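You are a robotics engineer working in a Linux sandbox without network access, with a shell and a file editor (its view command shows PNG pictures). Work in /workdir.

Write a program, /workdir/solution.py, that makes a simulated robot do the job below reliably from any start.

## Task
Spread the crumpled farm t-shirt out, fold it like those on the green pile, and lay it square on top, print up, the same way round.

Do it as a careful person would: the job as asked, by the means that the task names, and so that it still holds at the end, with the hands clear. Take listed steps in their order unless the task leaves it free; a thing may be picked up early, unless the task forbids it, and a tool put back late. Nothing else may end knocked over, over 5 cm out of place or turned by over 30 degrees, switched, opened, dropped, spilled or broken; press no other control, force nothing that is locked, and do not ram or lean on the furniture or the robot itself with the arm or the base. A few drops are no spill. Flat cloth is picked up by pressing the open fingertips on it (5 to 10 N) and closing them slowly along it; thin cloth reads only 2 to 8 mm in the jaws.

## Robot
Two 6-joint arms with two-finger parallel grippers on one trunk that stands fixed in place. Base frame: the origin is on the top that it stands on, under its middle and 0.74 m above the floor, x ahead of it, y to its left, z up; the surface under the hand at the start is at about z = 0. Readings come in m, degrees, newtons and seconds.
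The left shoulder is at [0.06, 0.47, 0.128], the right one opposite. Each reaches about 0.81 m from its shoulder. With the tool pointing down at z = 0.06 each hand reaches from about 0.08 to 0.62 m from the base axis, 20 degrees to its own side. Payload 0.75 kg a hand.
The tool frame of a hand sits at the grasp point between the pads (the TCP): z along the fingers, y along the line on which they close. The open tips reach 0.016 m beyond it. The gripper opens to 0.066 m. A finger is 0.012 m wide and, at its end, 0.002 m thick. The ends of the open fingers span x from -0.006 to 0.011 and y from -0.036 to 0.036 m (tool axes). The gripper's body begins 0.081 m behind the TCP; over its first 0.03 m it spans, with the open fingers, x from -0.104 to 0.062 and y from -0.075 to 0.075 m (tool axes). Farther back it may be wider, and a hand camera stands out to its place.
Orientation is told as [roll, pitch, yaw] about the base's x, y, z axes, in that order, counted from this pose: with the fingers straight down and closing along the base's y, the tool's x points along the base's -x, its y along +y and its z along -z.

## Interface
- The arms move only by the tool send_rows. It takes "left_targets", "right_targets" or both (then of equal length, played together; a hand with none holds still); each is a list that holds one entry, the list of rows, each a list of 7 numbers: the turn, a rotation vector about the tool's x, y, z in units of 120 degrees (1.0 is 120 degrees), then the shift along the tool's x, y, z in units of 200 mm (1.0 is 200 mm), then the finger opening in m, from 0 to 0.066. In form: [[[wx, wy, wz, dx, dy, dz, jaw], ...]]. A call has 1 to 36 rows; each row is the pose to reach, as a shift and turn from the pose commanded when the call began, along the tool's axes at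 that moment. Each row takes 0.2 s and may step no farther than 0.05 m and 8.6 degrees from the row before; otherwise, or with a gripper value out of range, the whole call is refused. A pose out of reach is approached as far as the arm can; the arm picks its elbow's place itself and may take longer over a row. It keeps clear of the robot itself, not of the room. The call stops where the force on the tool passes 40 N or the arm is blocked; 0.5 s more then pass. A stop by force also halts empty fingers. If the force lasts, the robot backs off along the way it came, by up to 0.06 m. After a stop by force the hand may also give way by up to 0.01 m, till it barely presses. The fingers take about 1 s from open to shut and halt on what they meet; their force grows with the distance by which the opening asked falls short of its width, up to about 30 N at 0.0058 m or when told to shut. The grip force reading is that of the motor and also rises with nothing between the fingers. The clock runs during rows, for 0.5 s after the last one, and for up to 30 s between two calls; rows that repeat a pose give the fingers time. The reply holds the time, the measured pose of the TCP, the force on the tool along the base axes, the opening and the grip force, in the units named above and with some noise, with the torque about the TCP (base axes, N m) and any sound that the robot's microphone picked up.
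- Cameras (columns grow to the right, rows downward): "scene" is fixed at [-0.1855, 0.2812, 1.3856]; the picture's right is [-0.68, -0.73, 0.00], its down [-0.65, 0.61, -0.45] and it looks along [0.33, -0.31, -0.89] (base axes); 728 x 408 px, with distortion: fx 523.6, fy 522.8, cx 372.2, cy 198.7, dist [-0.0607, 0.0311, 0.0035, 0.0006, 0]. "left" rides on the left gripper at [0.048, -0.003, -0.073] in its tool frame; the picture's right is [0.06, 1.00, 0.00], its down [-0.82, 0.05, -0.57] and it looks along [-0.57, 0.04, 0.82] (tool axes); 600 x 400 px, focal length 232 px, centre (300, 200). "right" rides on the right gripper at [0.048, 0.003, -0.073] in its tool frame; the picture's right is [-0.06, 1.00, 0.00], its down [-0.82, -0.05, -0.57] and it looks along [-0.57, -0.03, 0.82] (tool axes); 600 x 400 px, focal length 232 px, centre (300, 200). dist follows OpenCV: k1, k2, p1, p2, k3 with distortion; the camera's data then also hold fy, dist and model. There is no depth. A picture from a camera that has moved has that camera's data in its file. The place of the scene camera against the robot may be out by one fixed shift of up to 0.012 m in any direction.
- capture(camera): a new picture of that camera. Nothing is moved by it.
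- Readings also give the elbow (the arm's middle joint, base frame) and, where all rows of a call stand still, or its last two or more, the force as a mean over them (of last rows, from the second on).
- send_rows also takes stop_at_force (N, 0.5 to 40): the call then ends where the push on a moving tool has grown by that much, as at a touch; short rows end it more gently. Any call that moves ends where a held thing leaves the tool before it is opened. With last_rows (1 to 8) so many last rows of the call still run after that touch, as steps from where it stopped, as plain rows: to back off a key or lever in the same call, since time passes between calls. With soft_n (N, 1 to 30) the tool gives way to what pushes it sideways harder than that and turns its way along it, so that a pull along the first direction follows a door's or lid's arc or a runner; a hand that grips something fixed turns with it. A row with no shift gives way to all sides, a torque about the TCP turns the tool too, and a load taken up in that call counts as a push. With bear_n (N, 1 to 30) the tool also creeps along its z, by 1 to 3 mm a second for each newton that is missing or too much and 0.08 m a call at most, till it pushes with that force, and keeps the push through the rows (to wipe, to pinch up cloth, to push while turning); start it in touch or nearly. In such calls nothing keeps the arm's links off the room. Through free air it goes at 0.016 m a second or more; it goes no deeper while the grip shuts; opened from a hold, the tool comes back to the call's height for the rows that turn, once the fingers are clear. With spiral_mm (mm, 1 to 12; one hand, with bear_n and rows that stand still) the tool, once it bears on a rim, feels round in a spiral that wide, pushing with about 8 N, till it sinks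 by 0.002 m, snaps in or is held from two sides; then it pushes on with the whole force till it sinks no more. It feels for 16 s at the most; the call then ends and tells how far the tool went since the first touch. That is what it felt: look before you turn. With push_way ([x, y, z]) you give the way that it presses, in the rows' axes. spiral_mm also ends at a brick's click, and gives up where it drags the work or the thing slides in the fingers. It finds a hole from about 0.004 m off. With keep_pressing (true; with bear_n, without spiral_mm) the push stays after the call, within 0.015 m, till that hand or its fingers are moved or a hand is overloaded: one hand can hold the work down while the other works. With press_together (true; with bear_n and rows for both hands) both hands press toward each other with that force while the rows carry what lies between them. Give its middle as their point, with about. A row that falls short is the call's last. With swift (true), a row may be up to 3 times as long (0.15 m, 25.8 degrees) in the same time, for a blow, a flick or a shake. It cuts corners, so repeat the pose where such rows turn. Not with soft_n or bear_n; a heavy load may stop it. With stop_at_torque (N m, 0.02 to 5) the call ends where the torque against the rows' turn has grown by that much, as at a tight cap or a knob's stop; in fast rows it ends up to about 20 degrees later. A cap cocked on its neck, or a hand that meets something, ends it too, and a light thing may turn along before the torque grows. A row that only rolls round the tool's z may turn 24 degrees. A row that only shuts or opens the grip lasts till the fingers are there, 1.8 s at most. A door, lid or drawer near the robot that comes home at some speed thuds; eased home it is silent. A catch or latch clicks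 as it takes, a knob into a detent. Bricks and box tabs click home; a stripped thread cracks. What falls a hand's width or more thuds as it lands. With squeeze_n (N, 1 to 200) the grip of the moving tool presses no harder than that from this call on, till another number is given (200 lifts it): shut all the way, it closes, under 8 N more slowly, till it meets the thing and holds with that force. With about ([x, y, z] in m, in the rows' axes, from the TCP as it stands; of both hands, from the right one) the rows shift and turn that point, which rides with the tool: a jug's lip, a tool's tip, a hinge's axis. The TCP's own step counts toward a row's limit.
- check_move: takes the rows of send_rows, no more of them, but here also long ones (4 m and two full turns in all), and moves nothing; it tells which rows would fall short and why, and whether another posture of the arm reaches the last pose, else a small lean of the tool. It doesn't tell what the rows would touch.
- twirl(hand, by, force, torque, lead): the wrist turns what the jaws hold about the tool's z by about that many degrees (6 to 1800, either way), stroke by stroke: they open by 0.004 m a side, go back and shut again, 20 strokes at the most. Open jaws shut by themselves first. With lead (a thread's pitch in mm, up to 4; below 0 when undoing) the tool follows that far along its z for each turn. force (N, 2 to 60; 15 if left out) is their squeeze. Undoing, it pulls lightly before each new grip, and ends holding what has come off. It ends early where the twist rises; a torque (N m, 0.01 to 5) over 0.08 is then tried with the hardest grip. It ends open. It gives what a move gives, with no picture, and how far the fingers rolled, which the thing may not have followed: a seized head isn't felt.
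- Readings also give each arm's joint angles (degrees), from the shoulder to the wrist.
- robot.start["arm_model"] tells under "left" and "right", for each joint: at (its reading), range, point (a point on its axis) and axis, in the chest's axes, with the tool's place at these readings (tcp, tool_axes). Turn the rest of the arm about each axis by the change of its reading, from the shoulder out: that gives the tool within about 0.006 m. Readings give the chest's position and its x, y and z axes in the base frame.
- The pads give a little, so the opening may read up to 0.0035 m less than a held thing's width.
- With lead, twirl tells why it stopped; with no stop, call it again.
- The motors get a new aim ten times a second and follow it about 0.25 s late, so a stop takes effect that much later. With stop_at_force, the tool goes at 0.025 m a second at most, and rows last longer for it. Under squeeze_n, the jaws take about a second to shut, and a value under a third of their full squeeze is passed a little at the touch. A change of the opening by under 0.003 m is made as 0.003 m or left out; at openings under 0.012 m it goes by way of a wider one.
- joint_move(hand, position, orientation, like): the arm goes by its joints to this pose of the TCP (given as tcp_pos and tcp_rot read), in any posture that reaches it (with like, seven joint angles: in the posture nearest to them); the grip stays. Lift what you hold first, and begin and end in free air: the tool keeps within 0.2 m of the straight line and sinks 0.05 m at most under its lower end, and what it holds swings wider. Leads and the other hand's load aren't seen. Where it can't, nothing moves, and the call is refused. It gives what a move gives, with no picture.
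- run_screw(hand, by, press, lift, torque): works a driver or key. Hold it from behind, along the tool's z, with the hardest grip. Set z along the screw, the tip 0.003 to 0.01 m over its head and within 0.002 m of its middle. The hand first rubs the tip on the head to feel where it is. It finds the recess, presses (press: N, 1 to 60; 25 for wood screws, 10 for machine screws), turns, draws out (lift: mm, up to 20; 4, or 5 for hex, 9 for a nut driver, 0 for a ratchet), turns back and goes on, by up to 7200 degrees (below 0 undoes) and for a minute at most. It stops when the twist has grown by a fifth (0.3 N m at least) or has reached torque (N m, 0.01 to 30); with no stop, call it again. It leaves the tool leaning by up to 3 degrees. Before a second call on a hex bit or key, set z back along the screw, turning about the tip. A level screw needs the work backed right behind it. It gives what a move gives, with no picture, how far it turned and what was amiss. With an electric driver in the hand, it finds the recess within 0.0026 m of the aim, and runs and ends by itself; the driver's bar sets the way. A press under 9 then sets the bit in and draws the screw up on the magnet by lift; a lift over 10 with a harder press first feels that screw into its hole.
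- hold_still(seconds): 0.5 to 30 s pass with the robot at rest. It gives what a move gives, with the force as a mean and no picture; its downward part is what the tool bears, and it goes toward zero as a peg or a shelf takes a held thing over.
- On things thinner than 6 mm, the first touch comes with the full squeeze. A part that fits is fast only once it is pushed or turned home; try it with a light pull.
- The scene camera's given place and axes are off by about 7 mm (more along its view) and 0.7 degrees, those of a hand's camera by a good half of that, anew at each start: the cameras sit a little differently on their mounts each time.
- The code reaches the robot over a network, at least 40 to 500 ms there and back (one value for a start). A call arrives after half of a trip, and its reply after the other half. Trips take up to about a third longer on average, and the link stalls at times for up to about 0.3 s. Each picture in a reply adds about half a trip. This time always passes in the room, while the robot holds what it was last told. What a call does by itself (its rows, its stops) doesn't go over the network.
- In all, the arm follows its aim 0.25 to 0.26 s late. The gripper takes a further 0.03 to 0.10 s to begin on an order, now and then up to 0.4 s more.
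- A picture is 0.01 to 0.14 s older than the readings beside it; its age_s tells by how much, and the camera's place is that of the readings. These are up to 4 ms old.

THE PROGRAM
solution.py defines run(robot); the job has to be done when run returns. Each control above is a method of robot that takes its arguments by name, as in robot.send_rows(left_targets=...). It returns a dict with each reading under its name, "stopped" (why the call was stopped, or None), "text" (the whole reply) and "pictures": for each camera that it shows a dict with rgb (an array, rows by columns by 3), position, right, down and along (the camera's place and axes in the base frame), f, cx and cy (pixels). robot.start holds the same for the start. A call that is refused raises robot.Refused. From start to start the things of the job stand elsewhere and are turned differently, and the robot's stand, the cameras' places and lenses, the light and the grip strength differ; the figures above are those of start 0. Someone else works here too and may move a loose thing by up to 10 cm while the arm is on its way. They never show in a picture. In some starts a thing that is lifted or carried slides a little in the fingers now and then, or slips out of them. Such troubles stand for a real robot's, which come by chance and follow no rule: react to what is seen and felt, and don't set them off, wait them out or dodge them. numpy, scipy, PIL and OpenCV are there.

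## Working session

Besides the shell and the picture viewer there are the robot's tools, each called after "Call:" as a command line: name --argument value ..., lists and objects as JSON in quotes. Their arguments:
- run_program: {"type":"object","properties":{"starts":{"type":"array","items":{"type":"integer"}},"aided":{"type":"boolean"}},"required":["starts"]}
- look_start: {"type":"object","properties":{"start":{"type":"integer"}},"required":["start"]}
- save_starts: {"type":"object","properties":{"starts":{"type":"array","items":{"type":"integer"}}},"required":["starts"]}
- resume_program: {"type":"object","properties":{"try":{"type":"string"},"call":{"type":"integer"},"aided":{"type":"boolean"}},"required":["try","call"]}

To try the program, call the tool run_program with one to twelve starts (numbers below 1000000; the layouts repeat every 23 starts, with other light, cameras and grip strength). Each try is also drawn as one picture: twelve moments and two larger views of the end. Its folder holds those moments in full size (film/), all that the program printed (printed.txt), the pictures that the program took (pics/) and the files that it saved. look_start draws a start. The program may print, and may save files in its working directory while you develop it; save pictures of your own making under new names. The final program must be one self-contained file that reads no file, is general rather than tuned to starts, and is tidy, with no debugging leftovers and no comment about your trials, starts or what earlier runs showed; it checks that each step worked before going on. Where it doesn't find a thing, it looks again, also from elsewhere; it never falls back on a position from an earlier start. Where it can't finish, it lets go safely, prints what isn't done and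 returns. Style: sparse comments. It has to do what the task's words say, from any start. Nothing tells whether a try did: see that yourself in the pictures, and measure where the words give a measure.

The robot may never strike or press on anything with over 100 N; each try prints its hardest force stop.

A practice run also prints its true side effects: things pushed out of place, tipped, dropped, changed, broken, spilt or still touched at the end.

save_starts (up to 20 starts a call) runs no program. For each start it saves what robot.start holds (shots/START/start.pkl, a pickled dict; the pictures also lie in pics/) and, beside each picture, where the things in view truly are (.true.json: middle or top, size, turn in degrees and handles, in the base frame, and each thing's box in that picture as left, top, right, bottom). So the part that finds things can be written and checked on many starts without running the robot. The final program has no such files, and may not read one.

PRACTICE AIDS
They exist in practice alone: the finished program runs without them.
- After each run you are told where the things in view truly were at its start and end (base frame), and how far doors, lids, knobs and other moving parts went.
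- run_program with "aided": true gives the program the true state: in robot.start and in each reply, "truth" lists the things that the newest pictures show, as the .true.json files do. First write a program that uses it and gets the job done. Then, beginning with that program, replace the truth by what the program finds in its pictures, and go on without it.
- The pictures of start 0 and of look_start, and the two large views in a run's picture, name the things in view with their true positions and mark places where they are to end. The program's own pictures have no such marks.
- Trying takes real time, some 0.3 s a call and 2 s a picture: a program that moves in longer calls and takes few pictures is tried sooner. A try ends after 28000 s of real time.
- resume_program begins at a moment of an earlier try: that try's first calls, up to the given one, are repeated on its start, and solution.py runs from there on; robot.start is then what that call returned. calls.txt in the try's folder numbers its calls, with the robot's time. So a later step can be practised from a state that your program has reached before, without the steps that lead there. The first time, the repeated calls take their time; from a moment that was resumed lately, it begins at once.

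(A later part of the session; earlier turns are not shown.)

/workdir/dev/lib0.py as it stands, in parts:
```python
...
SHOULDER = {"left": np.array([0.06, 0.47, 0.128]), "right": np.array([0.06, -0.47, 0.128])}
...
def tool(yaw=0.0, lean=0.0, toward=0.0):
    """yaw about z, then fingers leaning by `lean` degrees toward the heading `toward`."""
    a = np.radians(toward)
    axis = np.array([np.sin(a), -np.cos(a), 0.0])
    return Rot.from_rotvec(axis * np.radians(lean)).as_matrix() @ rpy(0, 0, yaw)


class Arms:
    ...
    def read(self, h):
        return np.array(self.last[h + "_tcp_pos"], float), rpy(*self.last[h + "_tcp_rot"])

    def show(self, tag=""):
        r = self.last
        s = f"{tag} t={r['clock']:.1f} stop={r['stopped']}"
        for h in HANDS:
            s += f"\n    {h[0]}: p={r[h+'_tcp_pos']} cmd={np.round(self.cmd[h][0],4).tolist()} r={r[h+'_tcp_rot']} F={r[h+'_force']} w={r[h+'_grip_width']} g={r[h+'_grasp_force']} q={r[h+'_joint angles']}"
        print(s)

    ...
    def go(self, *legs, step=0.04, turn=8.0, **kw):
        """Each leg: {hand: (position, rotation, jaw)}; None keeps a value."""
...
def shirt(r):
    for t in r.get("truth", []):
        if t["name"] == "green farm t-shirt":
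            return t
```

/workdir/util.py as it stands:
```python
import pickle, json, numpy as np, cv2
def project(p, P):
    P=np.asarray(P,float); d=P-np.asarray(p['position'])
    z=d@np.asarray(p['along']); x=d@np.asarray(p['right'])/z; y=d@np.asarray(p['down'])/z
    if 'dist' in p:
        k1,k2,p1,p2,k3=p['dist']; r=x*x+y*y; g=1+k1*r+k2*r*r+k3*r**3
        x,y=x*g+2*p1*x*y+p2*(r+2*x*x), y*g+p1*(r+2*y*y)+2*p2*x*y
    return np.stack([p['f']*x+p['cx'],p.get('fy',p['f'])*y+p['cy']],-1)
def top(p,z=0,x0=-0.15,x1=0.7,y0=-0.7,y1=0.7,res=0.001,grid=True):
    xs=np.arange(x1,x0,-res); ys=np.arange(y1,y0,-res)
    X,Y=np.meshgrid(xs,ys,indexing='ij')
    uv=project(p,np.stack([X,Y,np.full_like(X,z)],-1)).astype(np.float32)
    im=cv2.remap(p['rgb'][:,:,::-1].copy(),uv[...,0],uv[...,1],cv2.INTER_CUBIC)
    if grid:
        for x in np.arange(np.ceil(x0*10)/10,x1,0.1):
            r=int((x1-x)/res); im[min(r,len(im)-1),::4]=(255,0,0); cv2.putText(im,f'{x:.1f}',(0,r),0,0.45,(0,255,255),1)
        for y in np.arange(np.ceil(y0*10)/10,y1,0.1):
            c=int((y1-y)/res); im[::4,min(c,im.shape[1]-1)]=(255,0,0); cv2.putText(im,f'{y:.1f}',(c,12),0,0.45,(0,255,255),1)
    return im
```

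View /workdir/runs/004_start0/film.png

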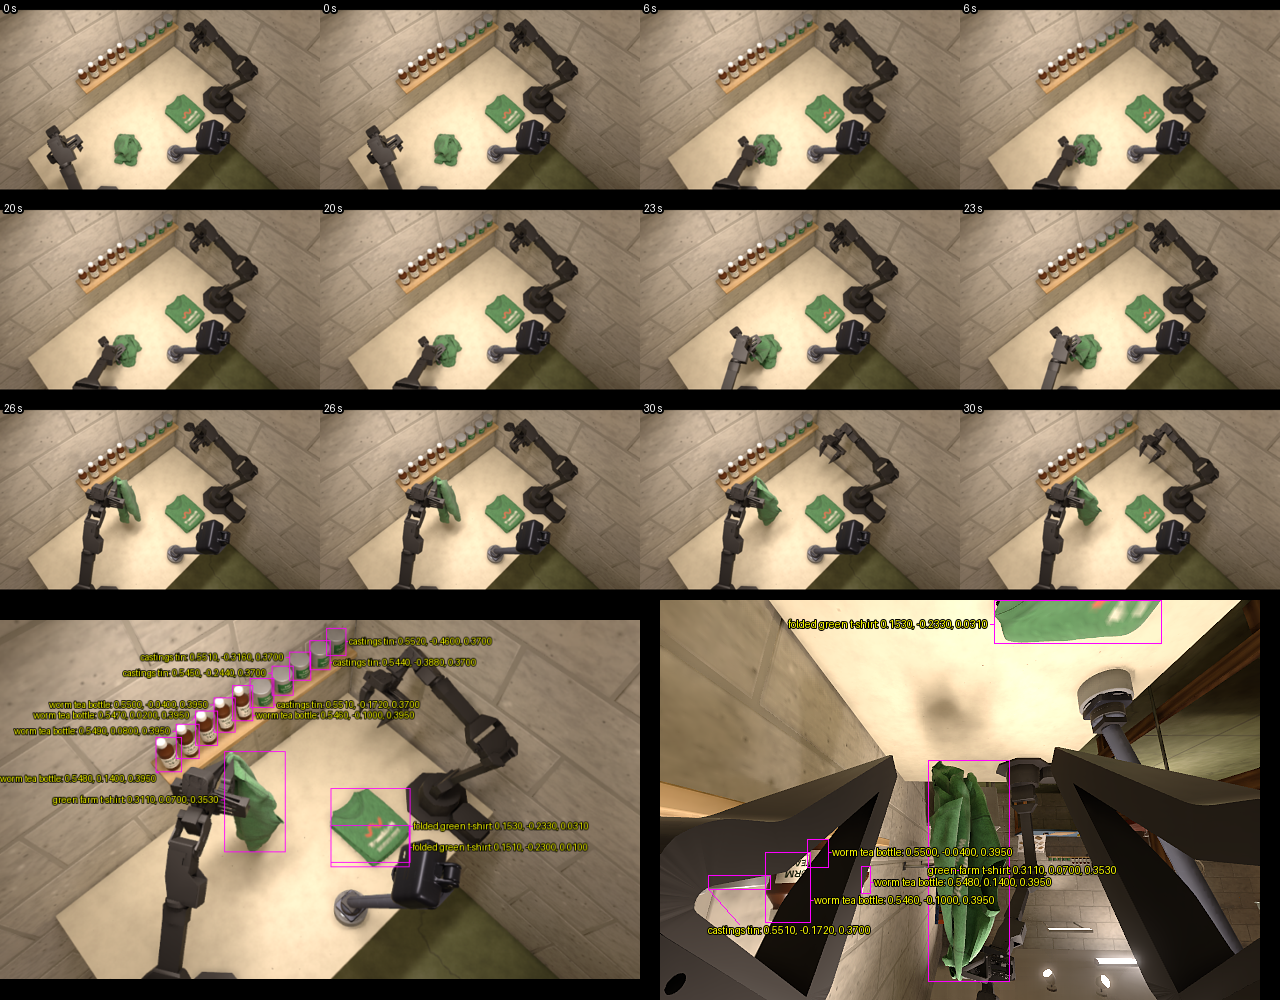

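```bash
cd /workdir; cat > mont.py <<'EOF'
import sys, cv2, numpy as np, glob
def mont(files, out, cols=3, w=600):
    ims=[]
    for f in files:
        im=cv2.imread(f) if isinstance(f,str) else f
        h=int(im.shape[0]*w/im.shape[1]); im=cv2.resize(im,(w,h),interpolation=cv2.INTER_AREA if w<im.shape[1] else cv2.INTER_CUBIC)
        if isinstance(f,str): cv2.putText(im,f.split('/')[-1][:-4],(4,16),0,0.5,(0,255,255),1)
        ims.append(im)
    H=max(i.shape[0] for i in ims)
    ims=[np.pad(i,((0,H-i.shape[0]),(0,0),(0,0))) for i in ims]
    while len(ims)%cols: ims.append(np.zeros_like(ims[0]))
    cv2.imwrite(out,np.vstack([np.hstack(ims[i:i+cols]) for i in range(0,len(ims),cols)]),[1,88])
if __name__=='__main__':
    mont(sys.argv[4:],sys.argv[1],int(sys.argv[2]),int(sys.argv[3]))
EOF
python3 mont.py v/a.jpg 3 600 $(ls runs/004_start0/pics/*.png | tail -9)
```

```text
(no output)
```

View /workdir/v/a.jpg

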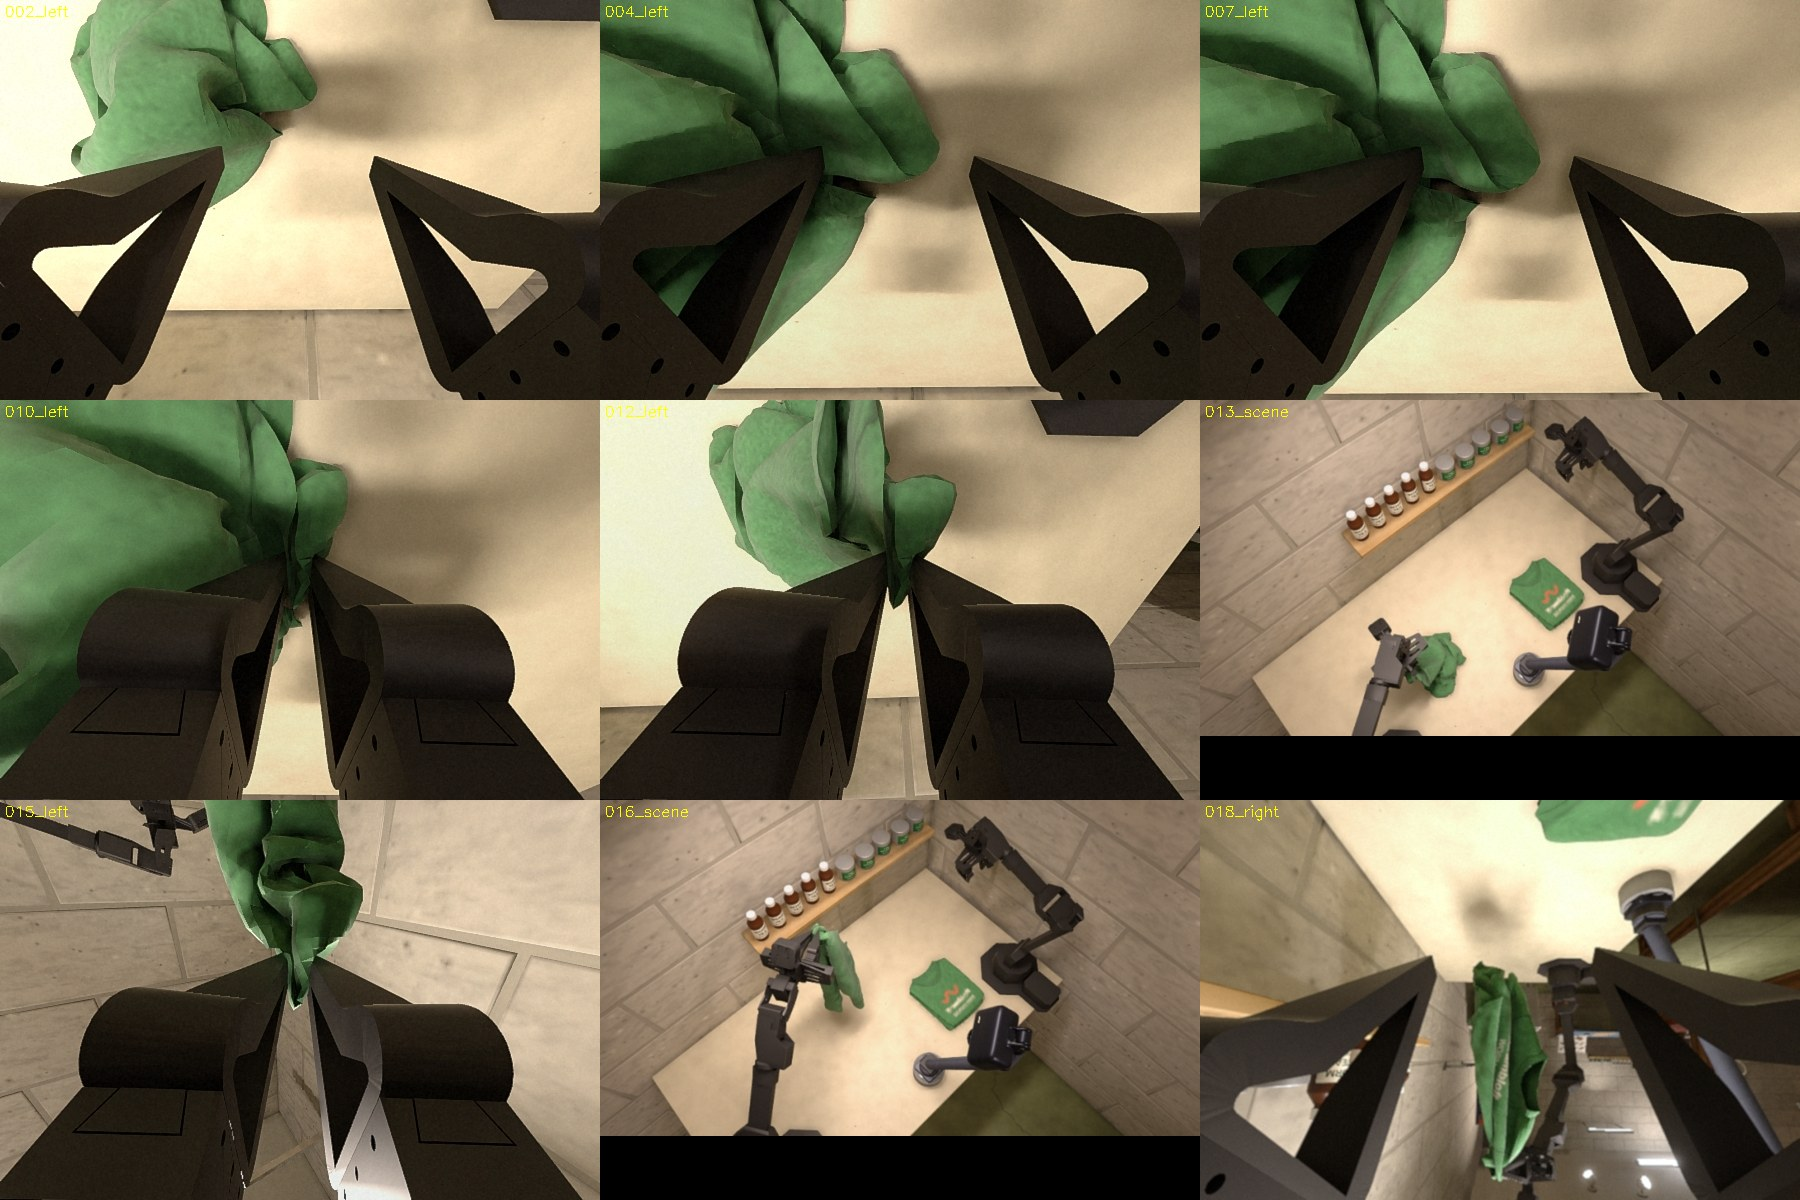

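```bash
cd /workdir; cat > dev/e2.py <<'EOF'

T0 = time.time()
def aim(h, p, lean=None, twist=0.0):
    d = np.asarray(p, float) - SHOULDER[h]
    head = np.degrees(np.arctan2(d[1], d[0]))
    if lean is None:
        for lean in range(0, 90, 5):
            R = tool(head, lean, head)
            if np.linalg.norm(p - 0.2 * R[:, 2] - SHOULDER[h]) < 0.56:
                break
    return tool(head + twist, lean, head)

def look(A, *cams):
    for c in cams:
        r = A.robot.capture(camera=c)
    t = shirt(r)
    if t: print("   truth", t["own_corners"], t["neck"], t["lies_open"])
    return t

def pinch(A, h, c, jaw=0.05, extra={}):
    p = np.array([c[0], c[1], 0.03]); R = aim(h, p)
    A.go({h: (p + [0, 0, 0.1], R, jaw), **extra}, {h: (p, R)}); A.show(f"near {time.time()-T0:.0f}")
    way = (R.T @ [0, 0, -1.0]).tolist()
    A.go({h: (), "rows": 3}, {h: (None, None, 0.0)}, bear_n=6, push_way=way); A.show(f"shut {time.time()-T0:.0f}")
    A.cmd[h] = (A.read(h)[0], R)

def run(robot):
    print("wall", time.time())
    A = Arms(robot)
    t = shirt(robot.start)
    pinch(A, "left", t["own_corners"][2])
    p = np.array([0.32, 0.0, 0.52])
    q = np.array([0.32, 0.36, 0.08])
    A.go({"left": (A.cmd["left"][0] + [0, 0, 0.25],)}, {"left": (p, aim("left", p, 60))}, {"left": (), "rows": 3},
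         {"left": (p - [0, 0, 0.05],)}, {"left": (q, aim("left", q))}); A.show(f"laid {time.time()-T0:.0f}")
    t = look(A, "scene")
    c = min(t["own_corners"], key=lambda c: c[1])
    pinch(A, "right", c)
    look(A, "right")
    pl, pr = np.array([0.25, 0.30, 0.35]), np.array([0.25, -0.12, 0.35])
    A.go({"left": (pl, aim("left", pl, 30)), "right": (pr, aim("right", pr, 30))}, {"left": (), "rows": 3}); A.show(f"up {time.time()-T0:.0f}")
    look(A, "left", "right", "scene")
    pl, pr = np.array([0.17, 0.30, 0.28]), np.array([0.17, -0.12, 0.28])
    ql, qr = np.array([0.45, 0.30, 0.04]), np.array([0.45, -0.12, 0.04])
    A.go({"left": (pl, aim("left", pl, 20)), "right": (pr, aim("right", pr, 20))}, {"left": (ql, aim("left", ql)), "right": (qr, aim("right", qr))}); A.show(f"laid {time.time()-T0:.0f}")
    look(A, "scene")
    print("wall", time.time())
EOF
cat dev/lib0.py dev/e2.py > solution.py
```

```text
(no output)
```

Call:
run_program --starts '[1,2,3]' --aided true

```text
start 1: the program ran to its end; ended at 26 s after 14 calls; force stops 0; side effects: farm tee is still touched; picture: runs/005_start1/film.png
truly, at the start (base frame, m): green farm t-shirt middle [0.152, 0.222, 0.036], its own corners (two of the hem, then the upper outer ends) [[0.139, 0.194, 0.002], [0.144, 0.249, 0.002], [0.115, 0.302, 0.001], [0.206, 0.195, 0.001]], the middle of its top edge [0.131, 0.26, 0.056], 17% lying open; castings tin middle [0.552, -0.46, 0.37], turned -82.0 degrees; castings tin middle [0.544, -0.388, 0.37], turned -83.0 degrees; castings tin middle [0.551, -0.316, 0.37], turned -94.0 degrees; castings tin middle [0.545, -0.244, 0.37], turned -99.0 degrees; castings tin middle [0.551, -0.172, 0.37], turned -91.0 degrees; worm tea bottle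 middle [0.547, 0.02, 0.395], turned -95.0 degrees; folded green t-shirt middle [0.153, -0.233, 0.031], turned -89.0 degrees; folded green t-shirt middle [0.151, -0.23, 0.01], turned -91.0 degrees; worm tea bottle middle [0.55, -0.04, 0.395], turned -84.0 degrees; worm tea bottle middle [0.546, -0.1, 0.395], turned -82.0 degrees
truly, at the end (base frame, m): green farm t-shirt middle [0.278, -0.011, 0.325], its own corners (two of the hem, then the upper outer ends) [[0.273, -0.007, 0.09], [0.302, 0.067, 0.243], [0.284, 0.003, 0.525], [0.263, -0.063, 0.148]], the middle of its top edge [0.206, -0.006, 0.391], 9% lying open; folded green t-shirt middle [0.153, -0.233, 0.031], turned -89.0 degrees; folded green t-shirt middle [0.151, -0.23, 0.01], turned -91.0 degrees; castings tin middle [0.551, -0.172, 0.37], turned -91.0 degrees; worm tea bottle middle [0.547, 0.02, 0.395], turned -95.0 degrees; worm tea bottle middle [0.546, -0.1, 0.395], turned -82.0 degrees; worm tea bottle middle [0.55, -0.04, 0.395], turned -84.0 degrees; castings tin middle [0.545, -0.244, 0.37], turned -99.0 degrees; castings tin middle [0.551, -0.316, 0.37], turned -94.0 degrees; castings tin middle [0.544, -0.388, 0.37], turned -83.0 degrees
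, 0.03] r=[0.5, -0.6, -72.0] F=[-1.7, -0.3, 6.9] w=0.0041 g=9.6 q=[72.1, -17.5, 0.0, 152.6, -0.8, 44.4, 0.6]
    r: p=[0.3008, -0.4703, 0.3242] cmd=[0.3006, -0.4702, 0.3242] r=[0.0, 0.9, 0.2] F=[0.5, -0.2, 0.3] w=0.0659 g=0.1 q=[0.0, -19.0, 0.0, 91.0, 0.0, 108.9, -0.3]
laid 69 t=14.3 stop=None
    l: p=[0.3271, 0.0044, 0.4981] cmd=[0.32, 0.36, 0.08] r=[0.1, -56.9, -60.3] F=[-0.2, 3.0, -3.4] w=0.0037 g=9.2 q=[60.1, 23.7, 0.0, 16.7, 0.1, 82.8, -0.2]
    r: p=[0.3008, -0.4702, 0.3242] cmd=[0.3006, -0.4702, 0.3242] r=[0.0, 0.8, 0.2] F=[0.2, 0.2, 0.5] w=0.0659 g=0.0 q=[0.0, -19.0, 0.0, 91.0, 0.0, 108.9, -0.3]
   truth [[0.313, 0.01, 0.035], [0.395, 0.057, 0.185], [0.344, 0.004, 0.465], [0.338, -0.054, 0.09]] [0.27, -0.038, 0.335] 0.1
near 88 t=17.9 stop=None
    l: p=[0.327, 0.0049, 0.4988] cmd=[0.32, 0.36, 0.08] r=[0.1, -56.8, -60.3] F=[-1.5, 2.3, -1.1] w=0.0037 g=8.4 q=[60.1, 24.7, 0.0, 14.6, 0.0, 83.9, -0.2]
    r: p=[0.3389, -0.0558, 0.0309] cmd=[0.338, -0.054, 0.03] r=[-0.6, 0.2, 55.9] F=[0.6, 0.5, 2.2] w=0.0511 g=0.1 q=[56.3, 35.0, 0.0, 76.3, -0.7, 69.0, 0.6]
shut 96 t=19.9 stop=None
    l: p=[0.327, 0.0049, 0.4989] cmd=[0.32, 0.36, 0.08] r=[0.1, -56.9, -60.3] F=[-0.9, 2.7, -1.8] w=0.0037 g=9.0 q=[60.1, 24.7, 0.0, 14.5, 0.0, 84.0, -0.2]
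    r: p=[0.3387, -0.0558, 0.0211] cmd=[0.338, -0.054, 0.03] r=[-0.6, 0.2, 56.0] F=[0.3, 0.1, 1.5] w=0.0 g=23.0 q=[56.3, 35.7, 0.0, 77.0, -0.7, 67.5, 0.5]
   truth [[0.33, 0.038, 0.033], [0.381, 0.079, 0.19], [0.343, 0.006, 0.466], [0.325, -0.013, 0.09]] [0.269, -0.042, 0.336] 0.1
up 111 t=23.1 stop=None
    l: p=[0.1279, 0.1814, 0.6109] cmd=[0.25, 0.3, 0.35] r=[75.6, -73.5, -145.2] F=[1.6, -0.5, 2.9] w=0.0037 g=9.5 q=[91.8, -32.3, 0.0, 77.4, -28.9, 53.1, 4.0]
    r: p=[0.2487, -0.1205, 0.3384] cmd=[0.25, -0.12, 0.35] r=[-0.9, -28.2, 61.8] F=[0.7, -0.6, -3.2] w=0.0 g=23.6 q=[62.1, -8.6, 0.0, 83.0, -1.0, 77.5, 0.5]
   truth [[0.156, 0.135, 0.161], [0.184, 0.215, 0.31], [0.158, 0.164, 0.592], [0.14, 0.081, 0.224]] [0.081, 0.161, 0.459] 0.1
laid 127 t=26.1 stop=None
    l: p=[0.2605, 0.0097, 0.5561] cmd=[0.45, 0.3, 0.04] r=[26.3, -61.8, -93.3] F=[-1.8, 1.8, -3.9] w=0.0037 g=8.8 q=[67.8, 18.0, 0.0, 16.9, -3.5, 80.2, -11.2]
    r: p=[0.3336, -0.1198, 0.1304] cmd=[0.45, -0.12, 0.04] r=[0.7, -7.0, 54.2] F=[-3.4, -3.4, -1.3] w=0.0 g=23.4 q=[51.5, 13.9, 0.0, 90.8, 1.1, 68.4, -3.1]
   truth [[0.279, -0.012, 0.09], [0.304, 0.065, 0.243], [0.284, 0.003, 0.525], [0.269, -0.067, 0.148]] [0.205, -0.01, 0.39] 0.09
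wall 1798093592.5729692

start 2: the program ran to its end; ended at 28 s after 14 calls; force stops 0; side effects: farm tee is still touched; picture: runs/005_start2/film.png
truly, at the start (base frame, m): green farm t-shirt middle [0.21, 0.228, 0.036], its own corners (two of the hem, then the upper outer ends) [[0.186, 0.21, 0.002], [0.216, 0.257, 0.002], [0.215, 0.317, 0.001], [0.245, 0.179, 0.001]], the middle of its top edge [0.209, 0.272, 0.056], 17% lying open; castings tin middle [0.594, -0.388, 0.37], turned -83.0 degrees; folded green t-shirt middle [0.203, -0.233, 0.031], turned -89.0 degrees; folded green t-shirt middle [0.201, -0.23, 0.01], turned -91.0 degrees; worm tea bottle middle [0.598, 0.14, 0.395], turned -90.0 degrees
truly, at the end (base frame, m): green farm t-shirt middle [0.342, 0.121, 0.01], its own corners (two of the hem, then the upper outer ends) [[0.304, 0.009, 0.002], [0.276, 0.244, 0.002], [0.432, 0.315, 0.004], [0.444, -0.118, 0.017]], the middle of its top edge [0.375, 0.135, 0.022], 57% lying open; folded green t-shirt middle [0.203, -0.233, 0.031], turned -89.0 degrees; folded green t-shirt middle [0.201, -0.23, 0.01], turned -91.0 degrees; worm tea bottle middle [0.6, -0.04, 0.395], turned -84.0 degrees; worm tea bottle middle [0.597, 0.02, 0.395], turned -95.0 degrees; worm tea bottle middle [0.599, 0.08, 0.395], turned -99.0 degrees
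-0.5, -44.6] F=[-0.1, 0.2, 6.8] w=0.0054 g=32.0 q=[44.6, -10.3, 0.0, 144.5, -0.2, 45.3, 0.1]
    r: p=[0.3951, -0.4696, 0.2024] cmd=[0.395, -0.4696, 0.2023] r=[-0.1, 1.1, 0.5] F=[-1.0, -0.5, -1.4] w=0.0659 g=0.1 q=[0.2, -3.6, 0.0, 99.2, -0.1, 85.6, -0.4]
laid 75 t=13.9 stop=None
    l: p=[0.3181, 0.3563, 0.0781] cmd=[0.32, 0.36, 0.08] r=[-0.3, -0.6, -23.3] F=[1.1, -1.0, 1.0] w=0.0054 g=32.1 q=[23.5, -6.8, 0.0, 128.0, 0.3, 58.3, 0.0]
    r: p=[0.3953, -0.4696, 0.2026] cmd=[0.395, -0.4696, 0.2023] r=[-0.1, 1.1, 0.5] F=[0.0, -0.3, 0.5] w=0.0659 g=0.0 q=[0.2, -3.6, 0.0, 99.1, -0.1, 85.6, -0.4]
   truth [[0.333, 0.036, 0.002], [0.359, 0.131, 0.002], [0.313, 0.37, 0.045], [0.269, -0.039, 0.005]] [0.233, 0.21, 0.002] 0.39
near 98 t=17.7 stop=None
    l: p=[0.3178, 0.3569, 0.077] cmd=[0.32, 0.36, 0.08] r=[-0.2, -0.4, -23.3] F=[-0.2, -0.8, 0.4] w=0.0054 g=32.2 q=[23.5, -6.7, 0.0, 128.1, 0.3, 58.2, 0.0]
    r: p=[0.2743, -0.0418, 0.0303] cmd=[0.269, -0.039, 0.03] r=[-1.2, 0.3, 63.7] F=[0.2, 0.0, 0.7] w=0.0514 g=0.0 q=[63.9, 31.2, 0.0, 83.1, -1.3, 66.0, 0.7]
shut 113 t=20.8 stop=None
    l: p=[0.3176, 0.3571, 0.0766] cmd=[0.32, 0.36, 0.08] r=[-0.2, -0.3, -23.3] F=[0.4, -2.0, 1.2] w=0.0054 g=31.9 q=[23.5, -6.7, 0.0, 128.2, 0.3, 58.2, 0.0]
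    r: p=[0.2753, -0.0394, 0.0123] cmd=[0.269, -0.039, 0.03] r=[-1.0, -0.5, 63.9] F=[0.3, -1.3, 10.3] w=0.0014 g=32.0 q=[63.9, 32.7, 0.0, 84.3, -1.1, 62.5, 0.4]
   truth [[0.333, 0.036, 0.002], [0.359, 0.131, 0.002], [0.312, 0.371, 0.044], [0.273, -0.034, 0.001]] [0.233, 0.21, 0.002] 0.39
up 129 t=24.0 stop=None
    l: p=[0.2455, 0.3046, 0.341] cmd=[0.25, 0.3, 0.35] r=[0.0, -29.3, -41.6] F=[-0.1, -1.5, -2.5] w=0.0054 g=31.5 q=[41.8, -36.0, 0.0, 104.6, -0.1, 82.2, 0.1]
    r: p=[0.2414, -0.1171, 0.333] cmd=[0.25, -0.12, 0.35] r=[-1.1, -28.3, 62.4] F=[-0.2, 0.9, -1.4] w=0.0014 g=32.0 q=[63.6, -9.0, 0.0, 84.5, -1.8, 76.3, 1.5]
   truth [[0.283, -0.01, 0.002], [0.256, 0.26, 0.004], [0.256, 0.308, 0.309], [0.243, -0.11, 0.326]] [0.214, 0.137, 0.25] 0.2
laid 149 t=27.8 stop=None
    l: p=[0.4393, 0.3014, 0.0374] cmd=[0.45, 0.3, 0.04] r=[-0.2, 0.3, -24.7] F=[-3.6, 1.5, 0.3] w=0.0051 g=32.6 q=[23.9, 19.9, 0.0, 100.7, 0.2, 59.8, -1.0]
    r: p=[0.4427, -0.1224, 0.0308] cmd=[0.45, -0.12, 0.04] r=[-0.6, 0.7, 42.6] F=[-5.6, -4.5, -0.6] w=0.0014 g=32.2 q=[42.5, 38.8, 0.0, 69.4, -0.6, 72.5, 0.0]
   truth [[0.304, 0.009, 0.002], [0.276, 0.244, 0.002], [0.432, 0.315, 0.005], [0.443, -0.118, 0.017]] [0.375, 0.135, 0.022] 0.57
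wall 1798093610.8303187

start 3: the program ran to its end; ended at 31 s after 13 calls; force stops 0; side effects: farm tee is still touched; picture: runs/005_start3/film.png
truly, at the start (base frame, m): green farm t-shirt middle [0.229, 0.204, 0.036], its own corners (two of the hem, then the upper outer ends) [[0.208, 0.182, 0.002], [0.231, 0.232, 0.002], [0.22, 0.291, 0.001], [0.271, 0.16, 0.001]], the middle of its top edge [0.221, 0.246, 0.056], 17% lying open; worm tea bottle middle [0.548, 0.14, 0.395], turned -90.0 degrees; castings tin middle [0.545, -0.244, 0.37], turned -99.0 degrees; worm tea bottle middle [0.549, 0.08, 0.395], turned -99.0 degrees; castings tin middle [0.551, -0.172, 0.37], turned -91.0 degrees; folded green t-shirt middle [0.153, -0.233, 0.031], turned -89.0 degrees; folded green t-shirt middle [0.151, -0.23, 0.01], turned -91.0 degrees; worm tea bottle middle [0.547, 0.02, 0.395], turned -95.0 degrees
truly, at the end (base frame, m): green farm t-shirt middle [0.404, 0.078, 0.014], its own corners (two of the hem, then the upper outer ends) [[0.45, -0.118, 0.017], [0.271, 0.034, 0.007], [0.433, 0.314, 0.001], [0.457, -0.113, 0.031]], the middle of its top edge [0.376, 0.135, 0.021], 36% lying open; folded green t-shirt middle [0.153, -0.233, 0.031], turned -89.0 degrees; folded green t-shirt middle [0.151, -0.23, 0.01], turned -91.0 degrees; castings tin middle [0.551, -0.172, 0.37], turned -91.0 degrees; worm tea bottle middle [0.546, -0.1, 0.395], turned -82.0 degrees; castings tin middle [0.545, -0.244, 0.37], turned -99.0 degrees; worm tea bottle middle [0.55, -0.04, 0.395], turned -84.0 degrees; worm tea bottle middle [0.547, 0.02, 0.395], turned -95.0 degrees; worm tea bottle middle [0.548, 0.14, 0.395], turned -90.0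 degrees; worm tea bottle middle [0.549, 0.08, 0.395], turned -99.0 degrees
 r=[0.7, -0.6, -48.2] F=[0.8, 1.4, 9.5] w=0.0049 g=27.2 q=[49.0, -6.7, 0.0, 140.7, -0.9, 45.6, 1.4]
    r: p=[0.301, -0.4703, 0.3238] cmd=[0.3006, -0.4703, 0.3238] r=[0.0, 0.8, 0.2] F=[0.6, 0.9, 0.7] w=0.0661 g=0.2 q=[-0.1, -19.0, 0.0, 91.0, 0.0, 108.9, -0.3]
laid 69 t=13.3 stop=None
    l: p=[0.3165, 0.3576, 0.08] cmd=[0.32, 0.36, 0.08] r=[0.1, -1.0, -23.1] F=[0.2, -1.4, 1.8] w=0.0049 g=26.9 q=[23.7, -7.7, 0.0, 128.5, -0.1, 58.3, 0.6]
    r: p=[0.301, -0.4703, 0.3238] cmd=[0.3006, -0.4703, 0.3238] r=[0.0, 0.8, 0.2] F=[1.7, -0.2, 1.1] w=0.0661 g=0.1 q=[-0.1, -19.1, 0.0, 91.1, 0.0, 108.8, -0.3]
   truth [[0.29, -0.038, 0.002], [0.357, 0.16, 0.001], [0.309, 0.374, 0.046], [0.281, -0.041, 0.019]] [0.24, 0.21, 0.002] 0.37
near 93 t=17.1 stop=None
    l: p=[0.3157, 0.3582, 0.0788] cmd=[0.32, 0.36, 0.08] r=[0.1, -0.9, -23.2] F=[-0.1, -0.5, 1.8] w=0.0049 g=27.3 q=[23.7, -7.6, 0.0, 128.7, -0.2, 58.1, 0.5]
    r: p=[0.2835, -0.0422, 0.0289] cmd=[0.281, -0.041, 0.03] r=[-0.6, 0.2, 62.7] F=[0.7, -0.3, 1.7] w=0.0511 g=0.0 q=[62.7, 32.0, 0.0, 82.1, -0.7, 66.1, 0.2]
shut 129 t=23.4 stop=None
    l: p=[0.3152, 0.3589, 0.0779] cmd=[0.32, 0.36, 0.08] r=[0.1, -0.7, -23.2] F=[0.2, -1.3, 1.3] w=0.0049 g=27.6 q=[23.6, -7.6, 0.0, 128.8, -0.2, 58.1, 0.5]
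    r: p=[0.2891, -0.0432, 0.0194] cmd=[0.281, -0.041, 0.03] r=[-1.0, -0.3, 62.4] F=[1.9, 0.8, 6.8] w=0.0038 g=5.6 q=[62.2, 32.8, 0.0, 82.6, -1.1, 64.3, 0.2]
   truth [[0.297, -0.039, 0.003], [0.357, 0.16, 0.001], [0.308, 0.376, 0.044], [0.292, -0.043, 0.02]] [0.239, 0.21, 0.002] 0.35
up 148 t=26.6 stop=None
    l: p=[0.2442, 0.3025, 0.341] cmd=[0.25, 0.3, 0.35] r=[0.6, -29.3, -41.9] F=[0.2, 0.5, -3.5] w=0.0049 g=26.9 q=[43.3, -36.0, 0.0, 104.6, -1.2, 82.1, 1.3]
    r: p=[0.2437, -0.1146, 0.333] cmd=[0.25, -0.12, 0.35] r=[-0.9, -27.9, 61.9] F=[-0.1, 1.2, -2.6] w=0.0038 g=5.5 q=[63.5, -8.1, 0.0, 83.3, -1.6, 76.9, 1.7]
   truth [[0.256, -0.104, 0.321], [0.226, 0.041, 0.13], [0.255, 0.307, 0.307], [0.249, -0.114, 0.337]] [0.208, 0.135, 0.255] 0.25
laid 169 t=30.5 stop=None
    l: p=[0.4421, 0.2993, 0.0351] cmd=[0.45, 0.3, 0.04] r=[0.0, 0.3, -24.3] F=[-4.2, 2.0, 1.0] w=0.0046 g=27.2 q=[24.1, 20.6, 0.0, 100.0, 0.0, 59.7, -0.3]
    r: p=[0.4401, -0.1218, 0.0332] cmd=[0.45, -0.12, 0.04] r=[-0.6, 0.9, 42.4] F=[-4.1, -3.5, -0.5] w=0.0038 g=5.4 q=[42.7, 38.5, 0.0, 69.5, -0.6, 72.9, 0.5]
   truth [[0.45, -0.118, 0.016], [0.271, 0.034, 0.007], [0.432, 0.314, 0.001], [0.456, -0.113, 0.031]] [0.376, 0.135, 0.021] 0.36
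wall 1798093631.7030723
```

```bash
cd /workdir; ls runs; grep wall runs/*/printed.txt
```

```text
003_start1
004_start0
005_start1
005_start2
005_start3
runs/005_start1/printed.txt:wall 1798093464.7002368
runs/005_start1/printed.txt:wall 1798093592.5729692
runs/005_start2/printed.txt:wall 1798093460.7773588
runs/005_start2/printed.txt:wall 1798093610.8303187
runs/005_start3/printed.txt:wall 1798093460.7759454
runs/005_start3/printed.txt:wall 1798093631.7030723
```

```bash
cd /workdir; python3 mont.py v/a.jpg 3 660 $(ls runs/005_start2/pics/*.png | tail -6) $(ls runs/005_start3/pics/*.png | tail -6); cat runs/005_start2/calls.txt; head -12 runs/005_start2/printed.txt | cut -c1-200
```

```text
1 2.6 s send_rows
2 5.2 s send_rows
3 13.1 s send_rows
4 13.9 s send_rows
5 14.1 s capture
6 17.7 s send_rows
7 20.8 s send_rows
8 20.9 s capture
9 24.0 s send_rows
10 24.1 s capture
11 24.3 s capture
12 24.5 s capture
13 27.8 s send_rows
14 27.9 s capture
wall 1798093460.7773588
near 3 t=2.6 stop=None
    l: p=[0.2179, 0.3154, 0.0334] cmd=[0.215, 0.317, 0.03] r=[0.2, -0.7, -44.1] F=[1.5, 0.0, 2.8] w=0.049 g=0.2 q=[44.6, -12.0, 0.0, 144.0, -0.2, 47.3, 0.6]
    r: p=[0.395, -0.4696, 0.2024] cmd=[0.395, -0.4696, 0.2023] r=[-0.1, 1.1, 0.5] F=[-0.9, 0.5, -1.1] w=0.0659 g=0.1 q=[0.2, -3.6, 0.0, 99.2, -0.1, 85.6, -0.4]
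shut 19 t=5.2 stop=None
    l: p=[0.2186, 0.3146, 0.025] cmd=[0.215, 0.317, 0.03] r=[0.2, -0.5, -44.6] F=[-0.1, 0.2, 6.8] w=0.0054 g=32.0 q=[44.6, -10.3, 0.0, 144.5, -0.2, 45.3, 0.1]
    r: p=[0.3951, -0.4696, 0.2024] cmd=[0.395, -0.4696, 0.2023] r=[-0.1, 1.1, 0.5] F=[-1.0, -0.5, -1.4] w=0.0659 g=0.1 q=[0.2, -3.6, 0.0, 99.2, -0.1, 85.6, -0.4]
laid 75 t=13.9 stop=None
    l: p=[0.3181, 0.3563, 0.0781] cmd=[0.32, 0.36, 0.08] r=[-0.3, -0.6, -23.3] F=[1.1, -1.0, 1.0] w=0.0054 g=32.1 q=[23.5, -6.8, 0.0, 128.0, 0.3, 58.3, 0.0]
    r: p=[0.3953, -0.4696, 0.2026] cmd=[0.395, -0.4696, 0.2023] r=[-0.1, 1.1, 0.5] F=[0.0, -0.3, 0.5] w=0.0659 g=0.0 q=[0.2, -3.6, 0.0, 99.1, -0.1, 85.6, -0.4]
   truth [[0.333, 0.036, 0.002], [0.359, 0.131, 0.002], [0.313, 0.37, 0.045], [0.269, -0.039, 0.005]] [0.233, 0.21, 0.002] 0.39
near 98 t=17.7 stop=None
```

View /workdir/v/a.jpg

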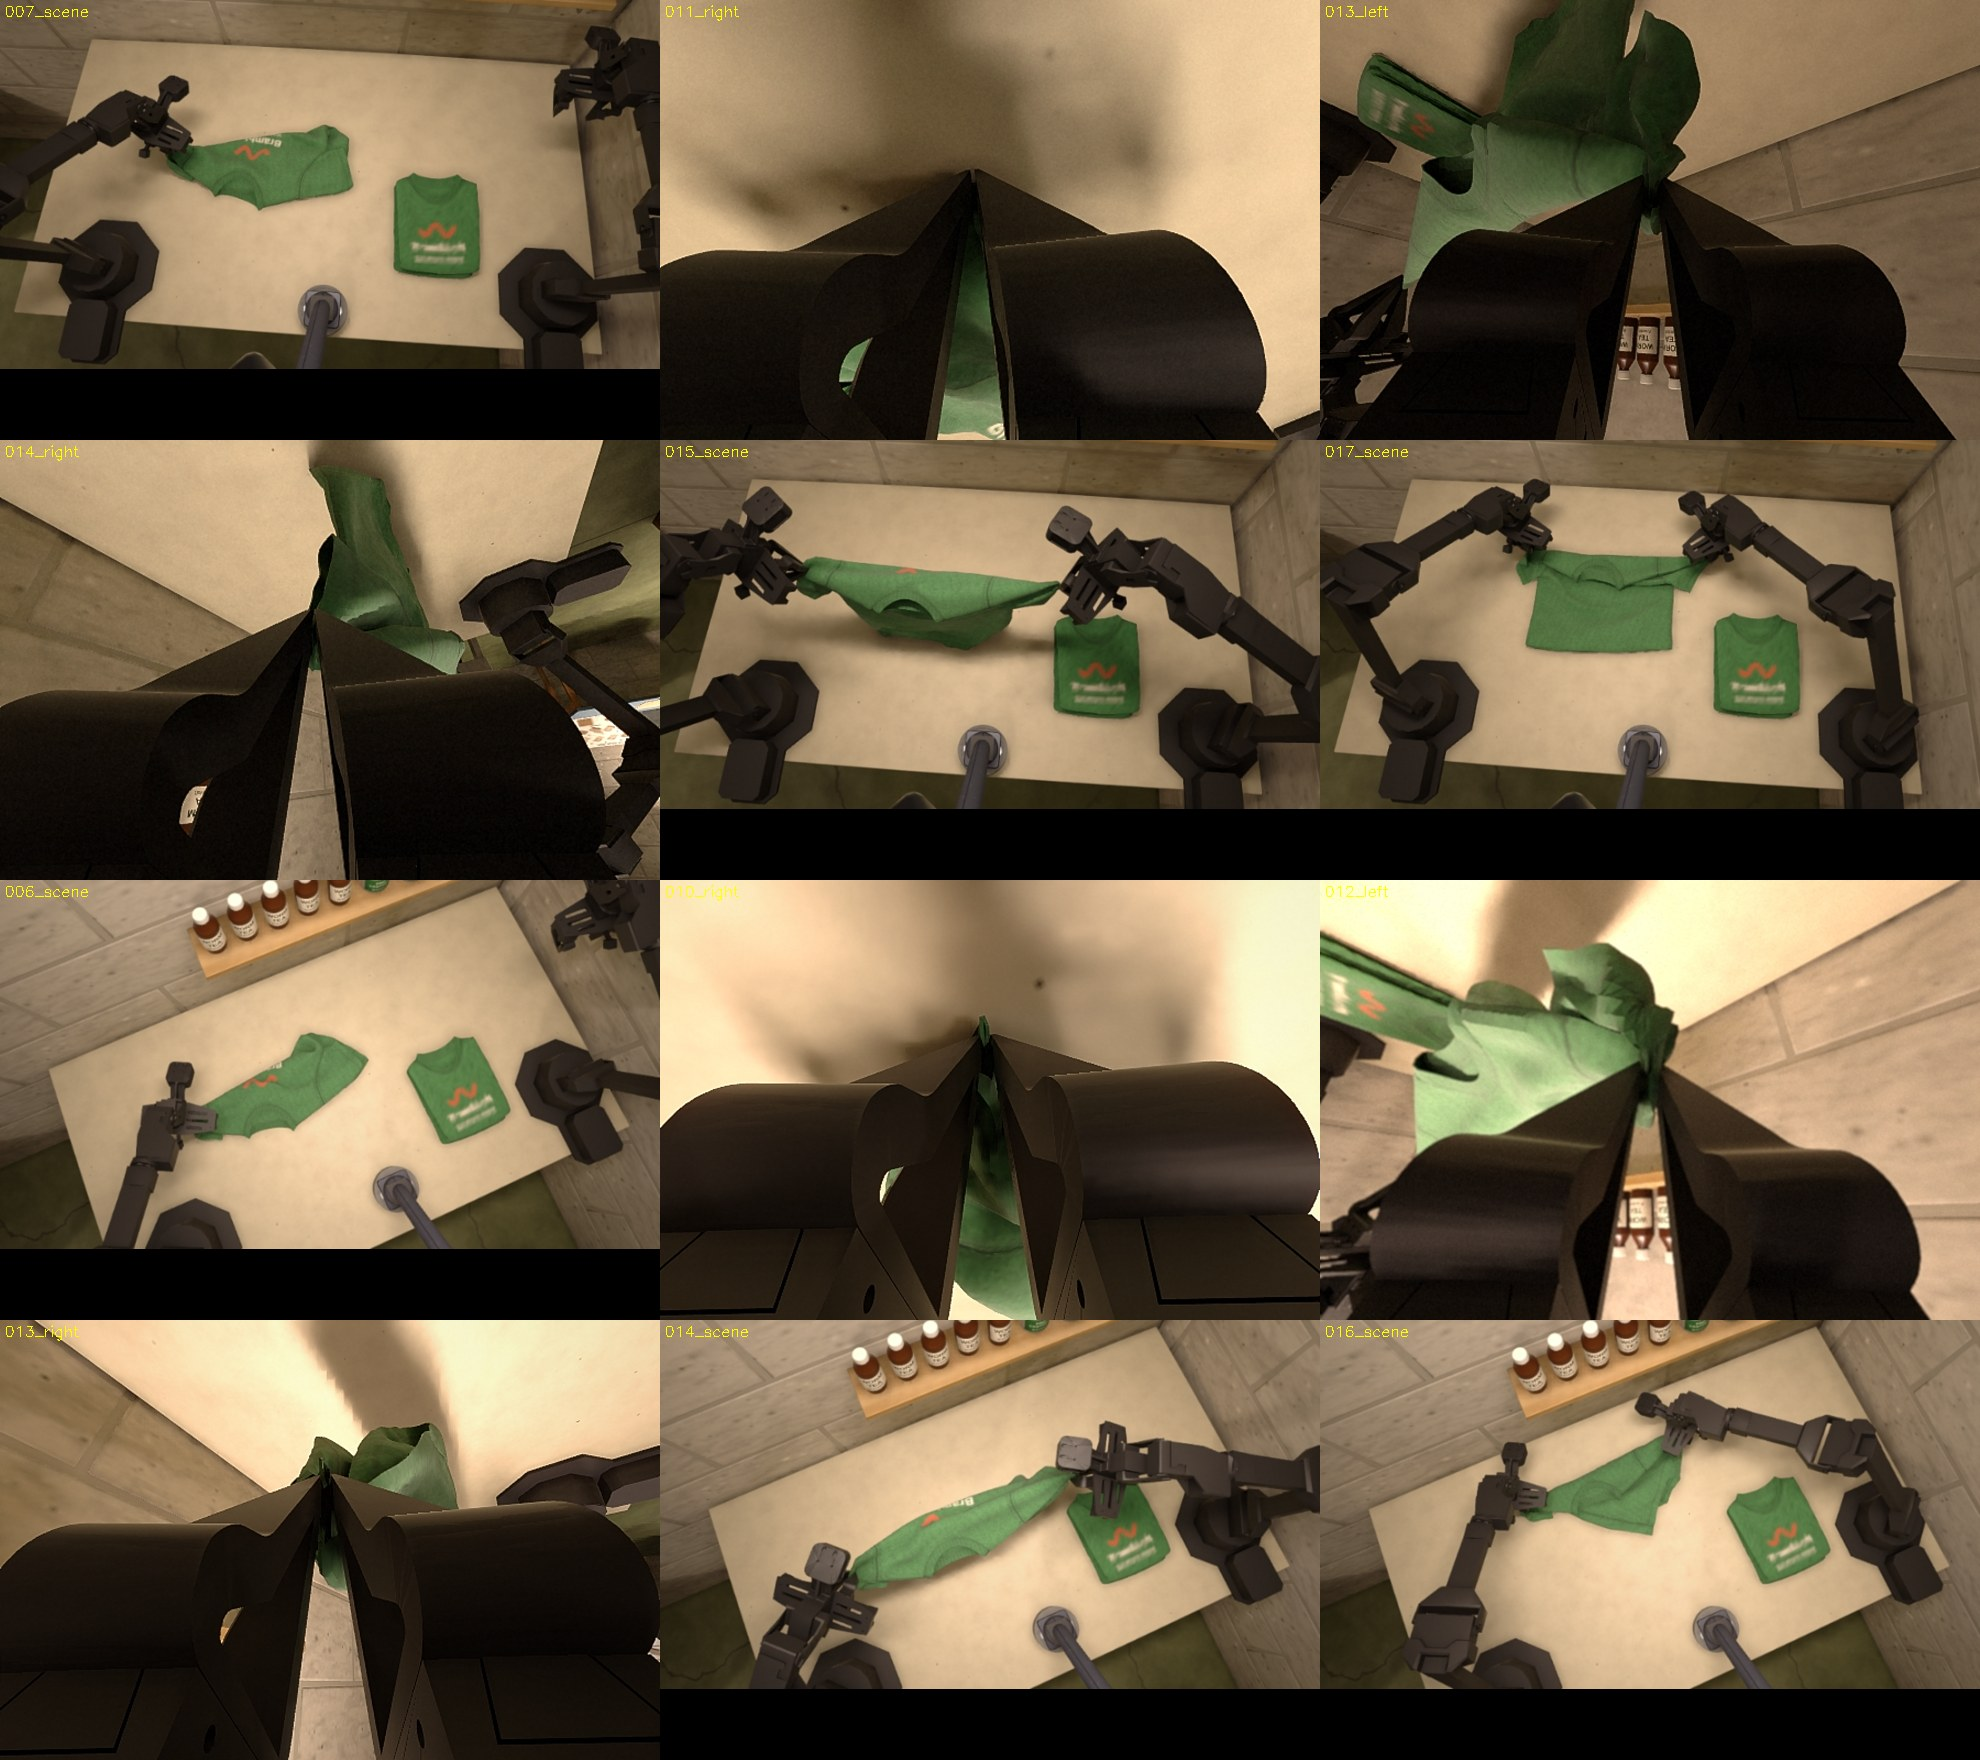

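```bash
cd /workdir; cat >> util.py <<'EOF'
def load(png):
    p=json.load(open(png[:-4]+'.json')); p={k:(np.array(v) if isinstance(v,list) else v) for k,v in p.items()}
    p['rgb']=cv2.imread(png)[:,:,::-1].copy(); return p
EOF
cat runs/005_start2/pics/017_scene.json; echo; python3 -c "
from util import *
a=top(load('runs/005_start2/pics/017_scene.png'),x0=0.05,x1=0.6,y0=-0.35,y1=0.45,res=0.0008)
b=top(load('runs/005_start2/pics/007_scene.png'),x0=0.05,x1=0.6,y0=-0.35,y1=0.45,res=0.0008)
for im,cs in ((a,[[0.304, 0.009], [0.276, 0.244], [0.432, 0.315], [0.443, -0.118],[0.375, 0.135]]),(b,[[0.333, 0.036], [0.359, 0.131], [0.313, 0.37], [0.269, -0.039],[0.233,0.21]])):
    for x,y in cs: cv2.circle(im,(int((0.45-y)/0.0008),int((0.6-x)/0.0008)),4,(0,0,255),1)
cv2.imwrite('v/a.jpg',np.hstack([a,b]))"
```

```text
{"position": [-0.0636, -0.036, 1.03], "right": [0.0732, -0.9973, 0.0], "down": [-0.9445, -0.0693, -0.321], "along": [0.3202, 0.0235, -0.9471], "f": 523.6, "cx": 372.2, "cy": 198.7, "fy": 522.8, "dist": [-0.0607, 0.0311, 0.0035, 0.0006, 0], "model": "radial", "age_s": 0.038}
```

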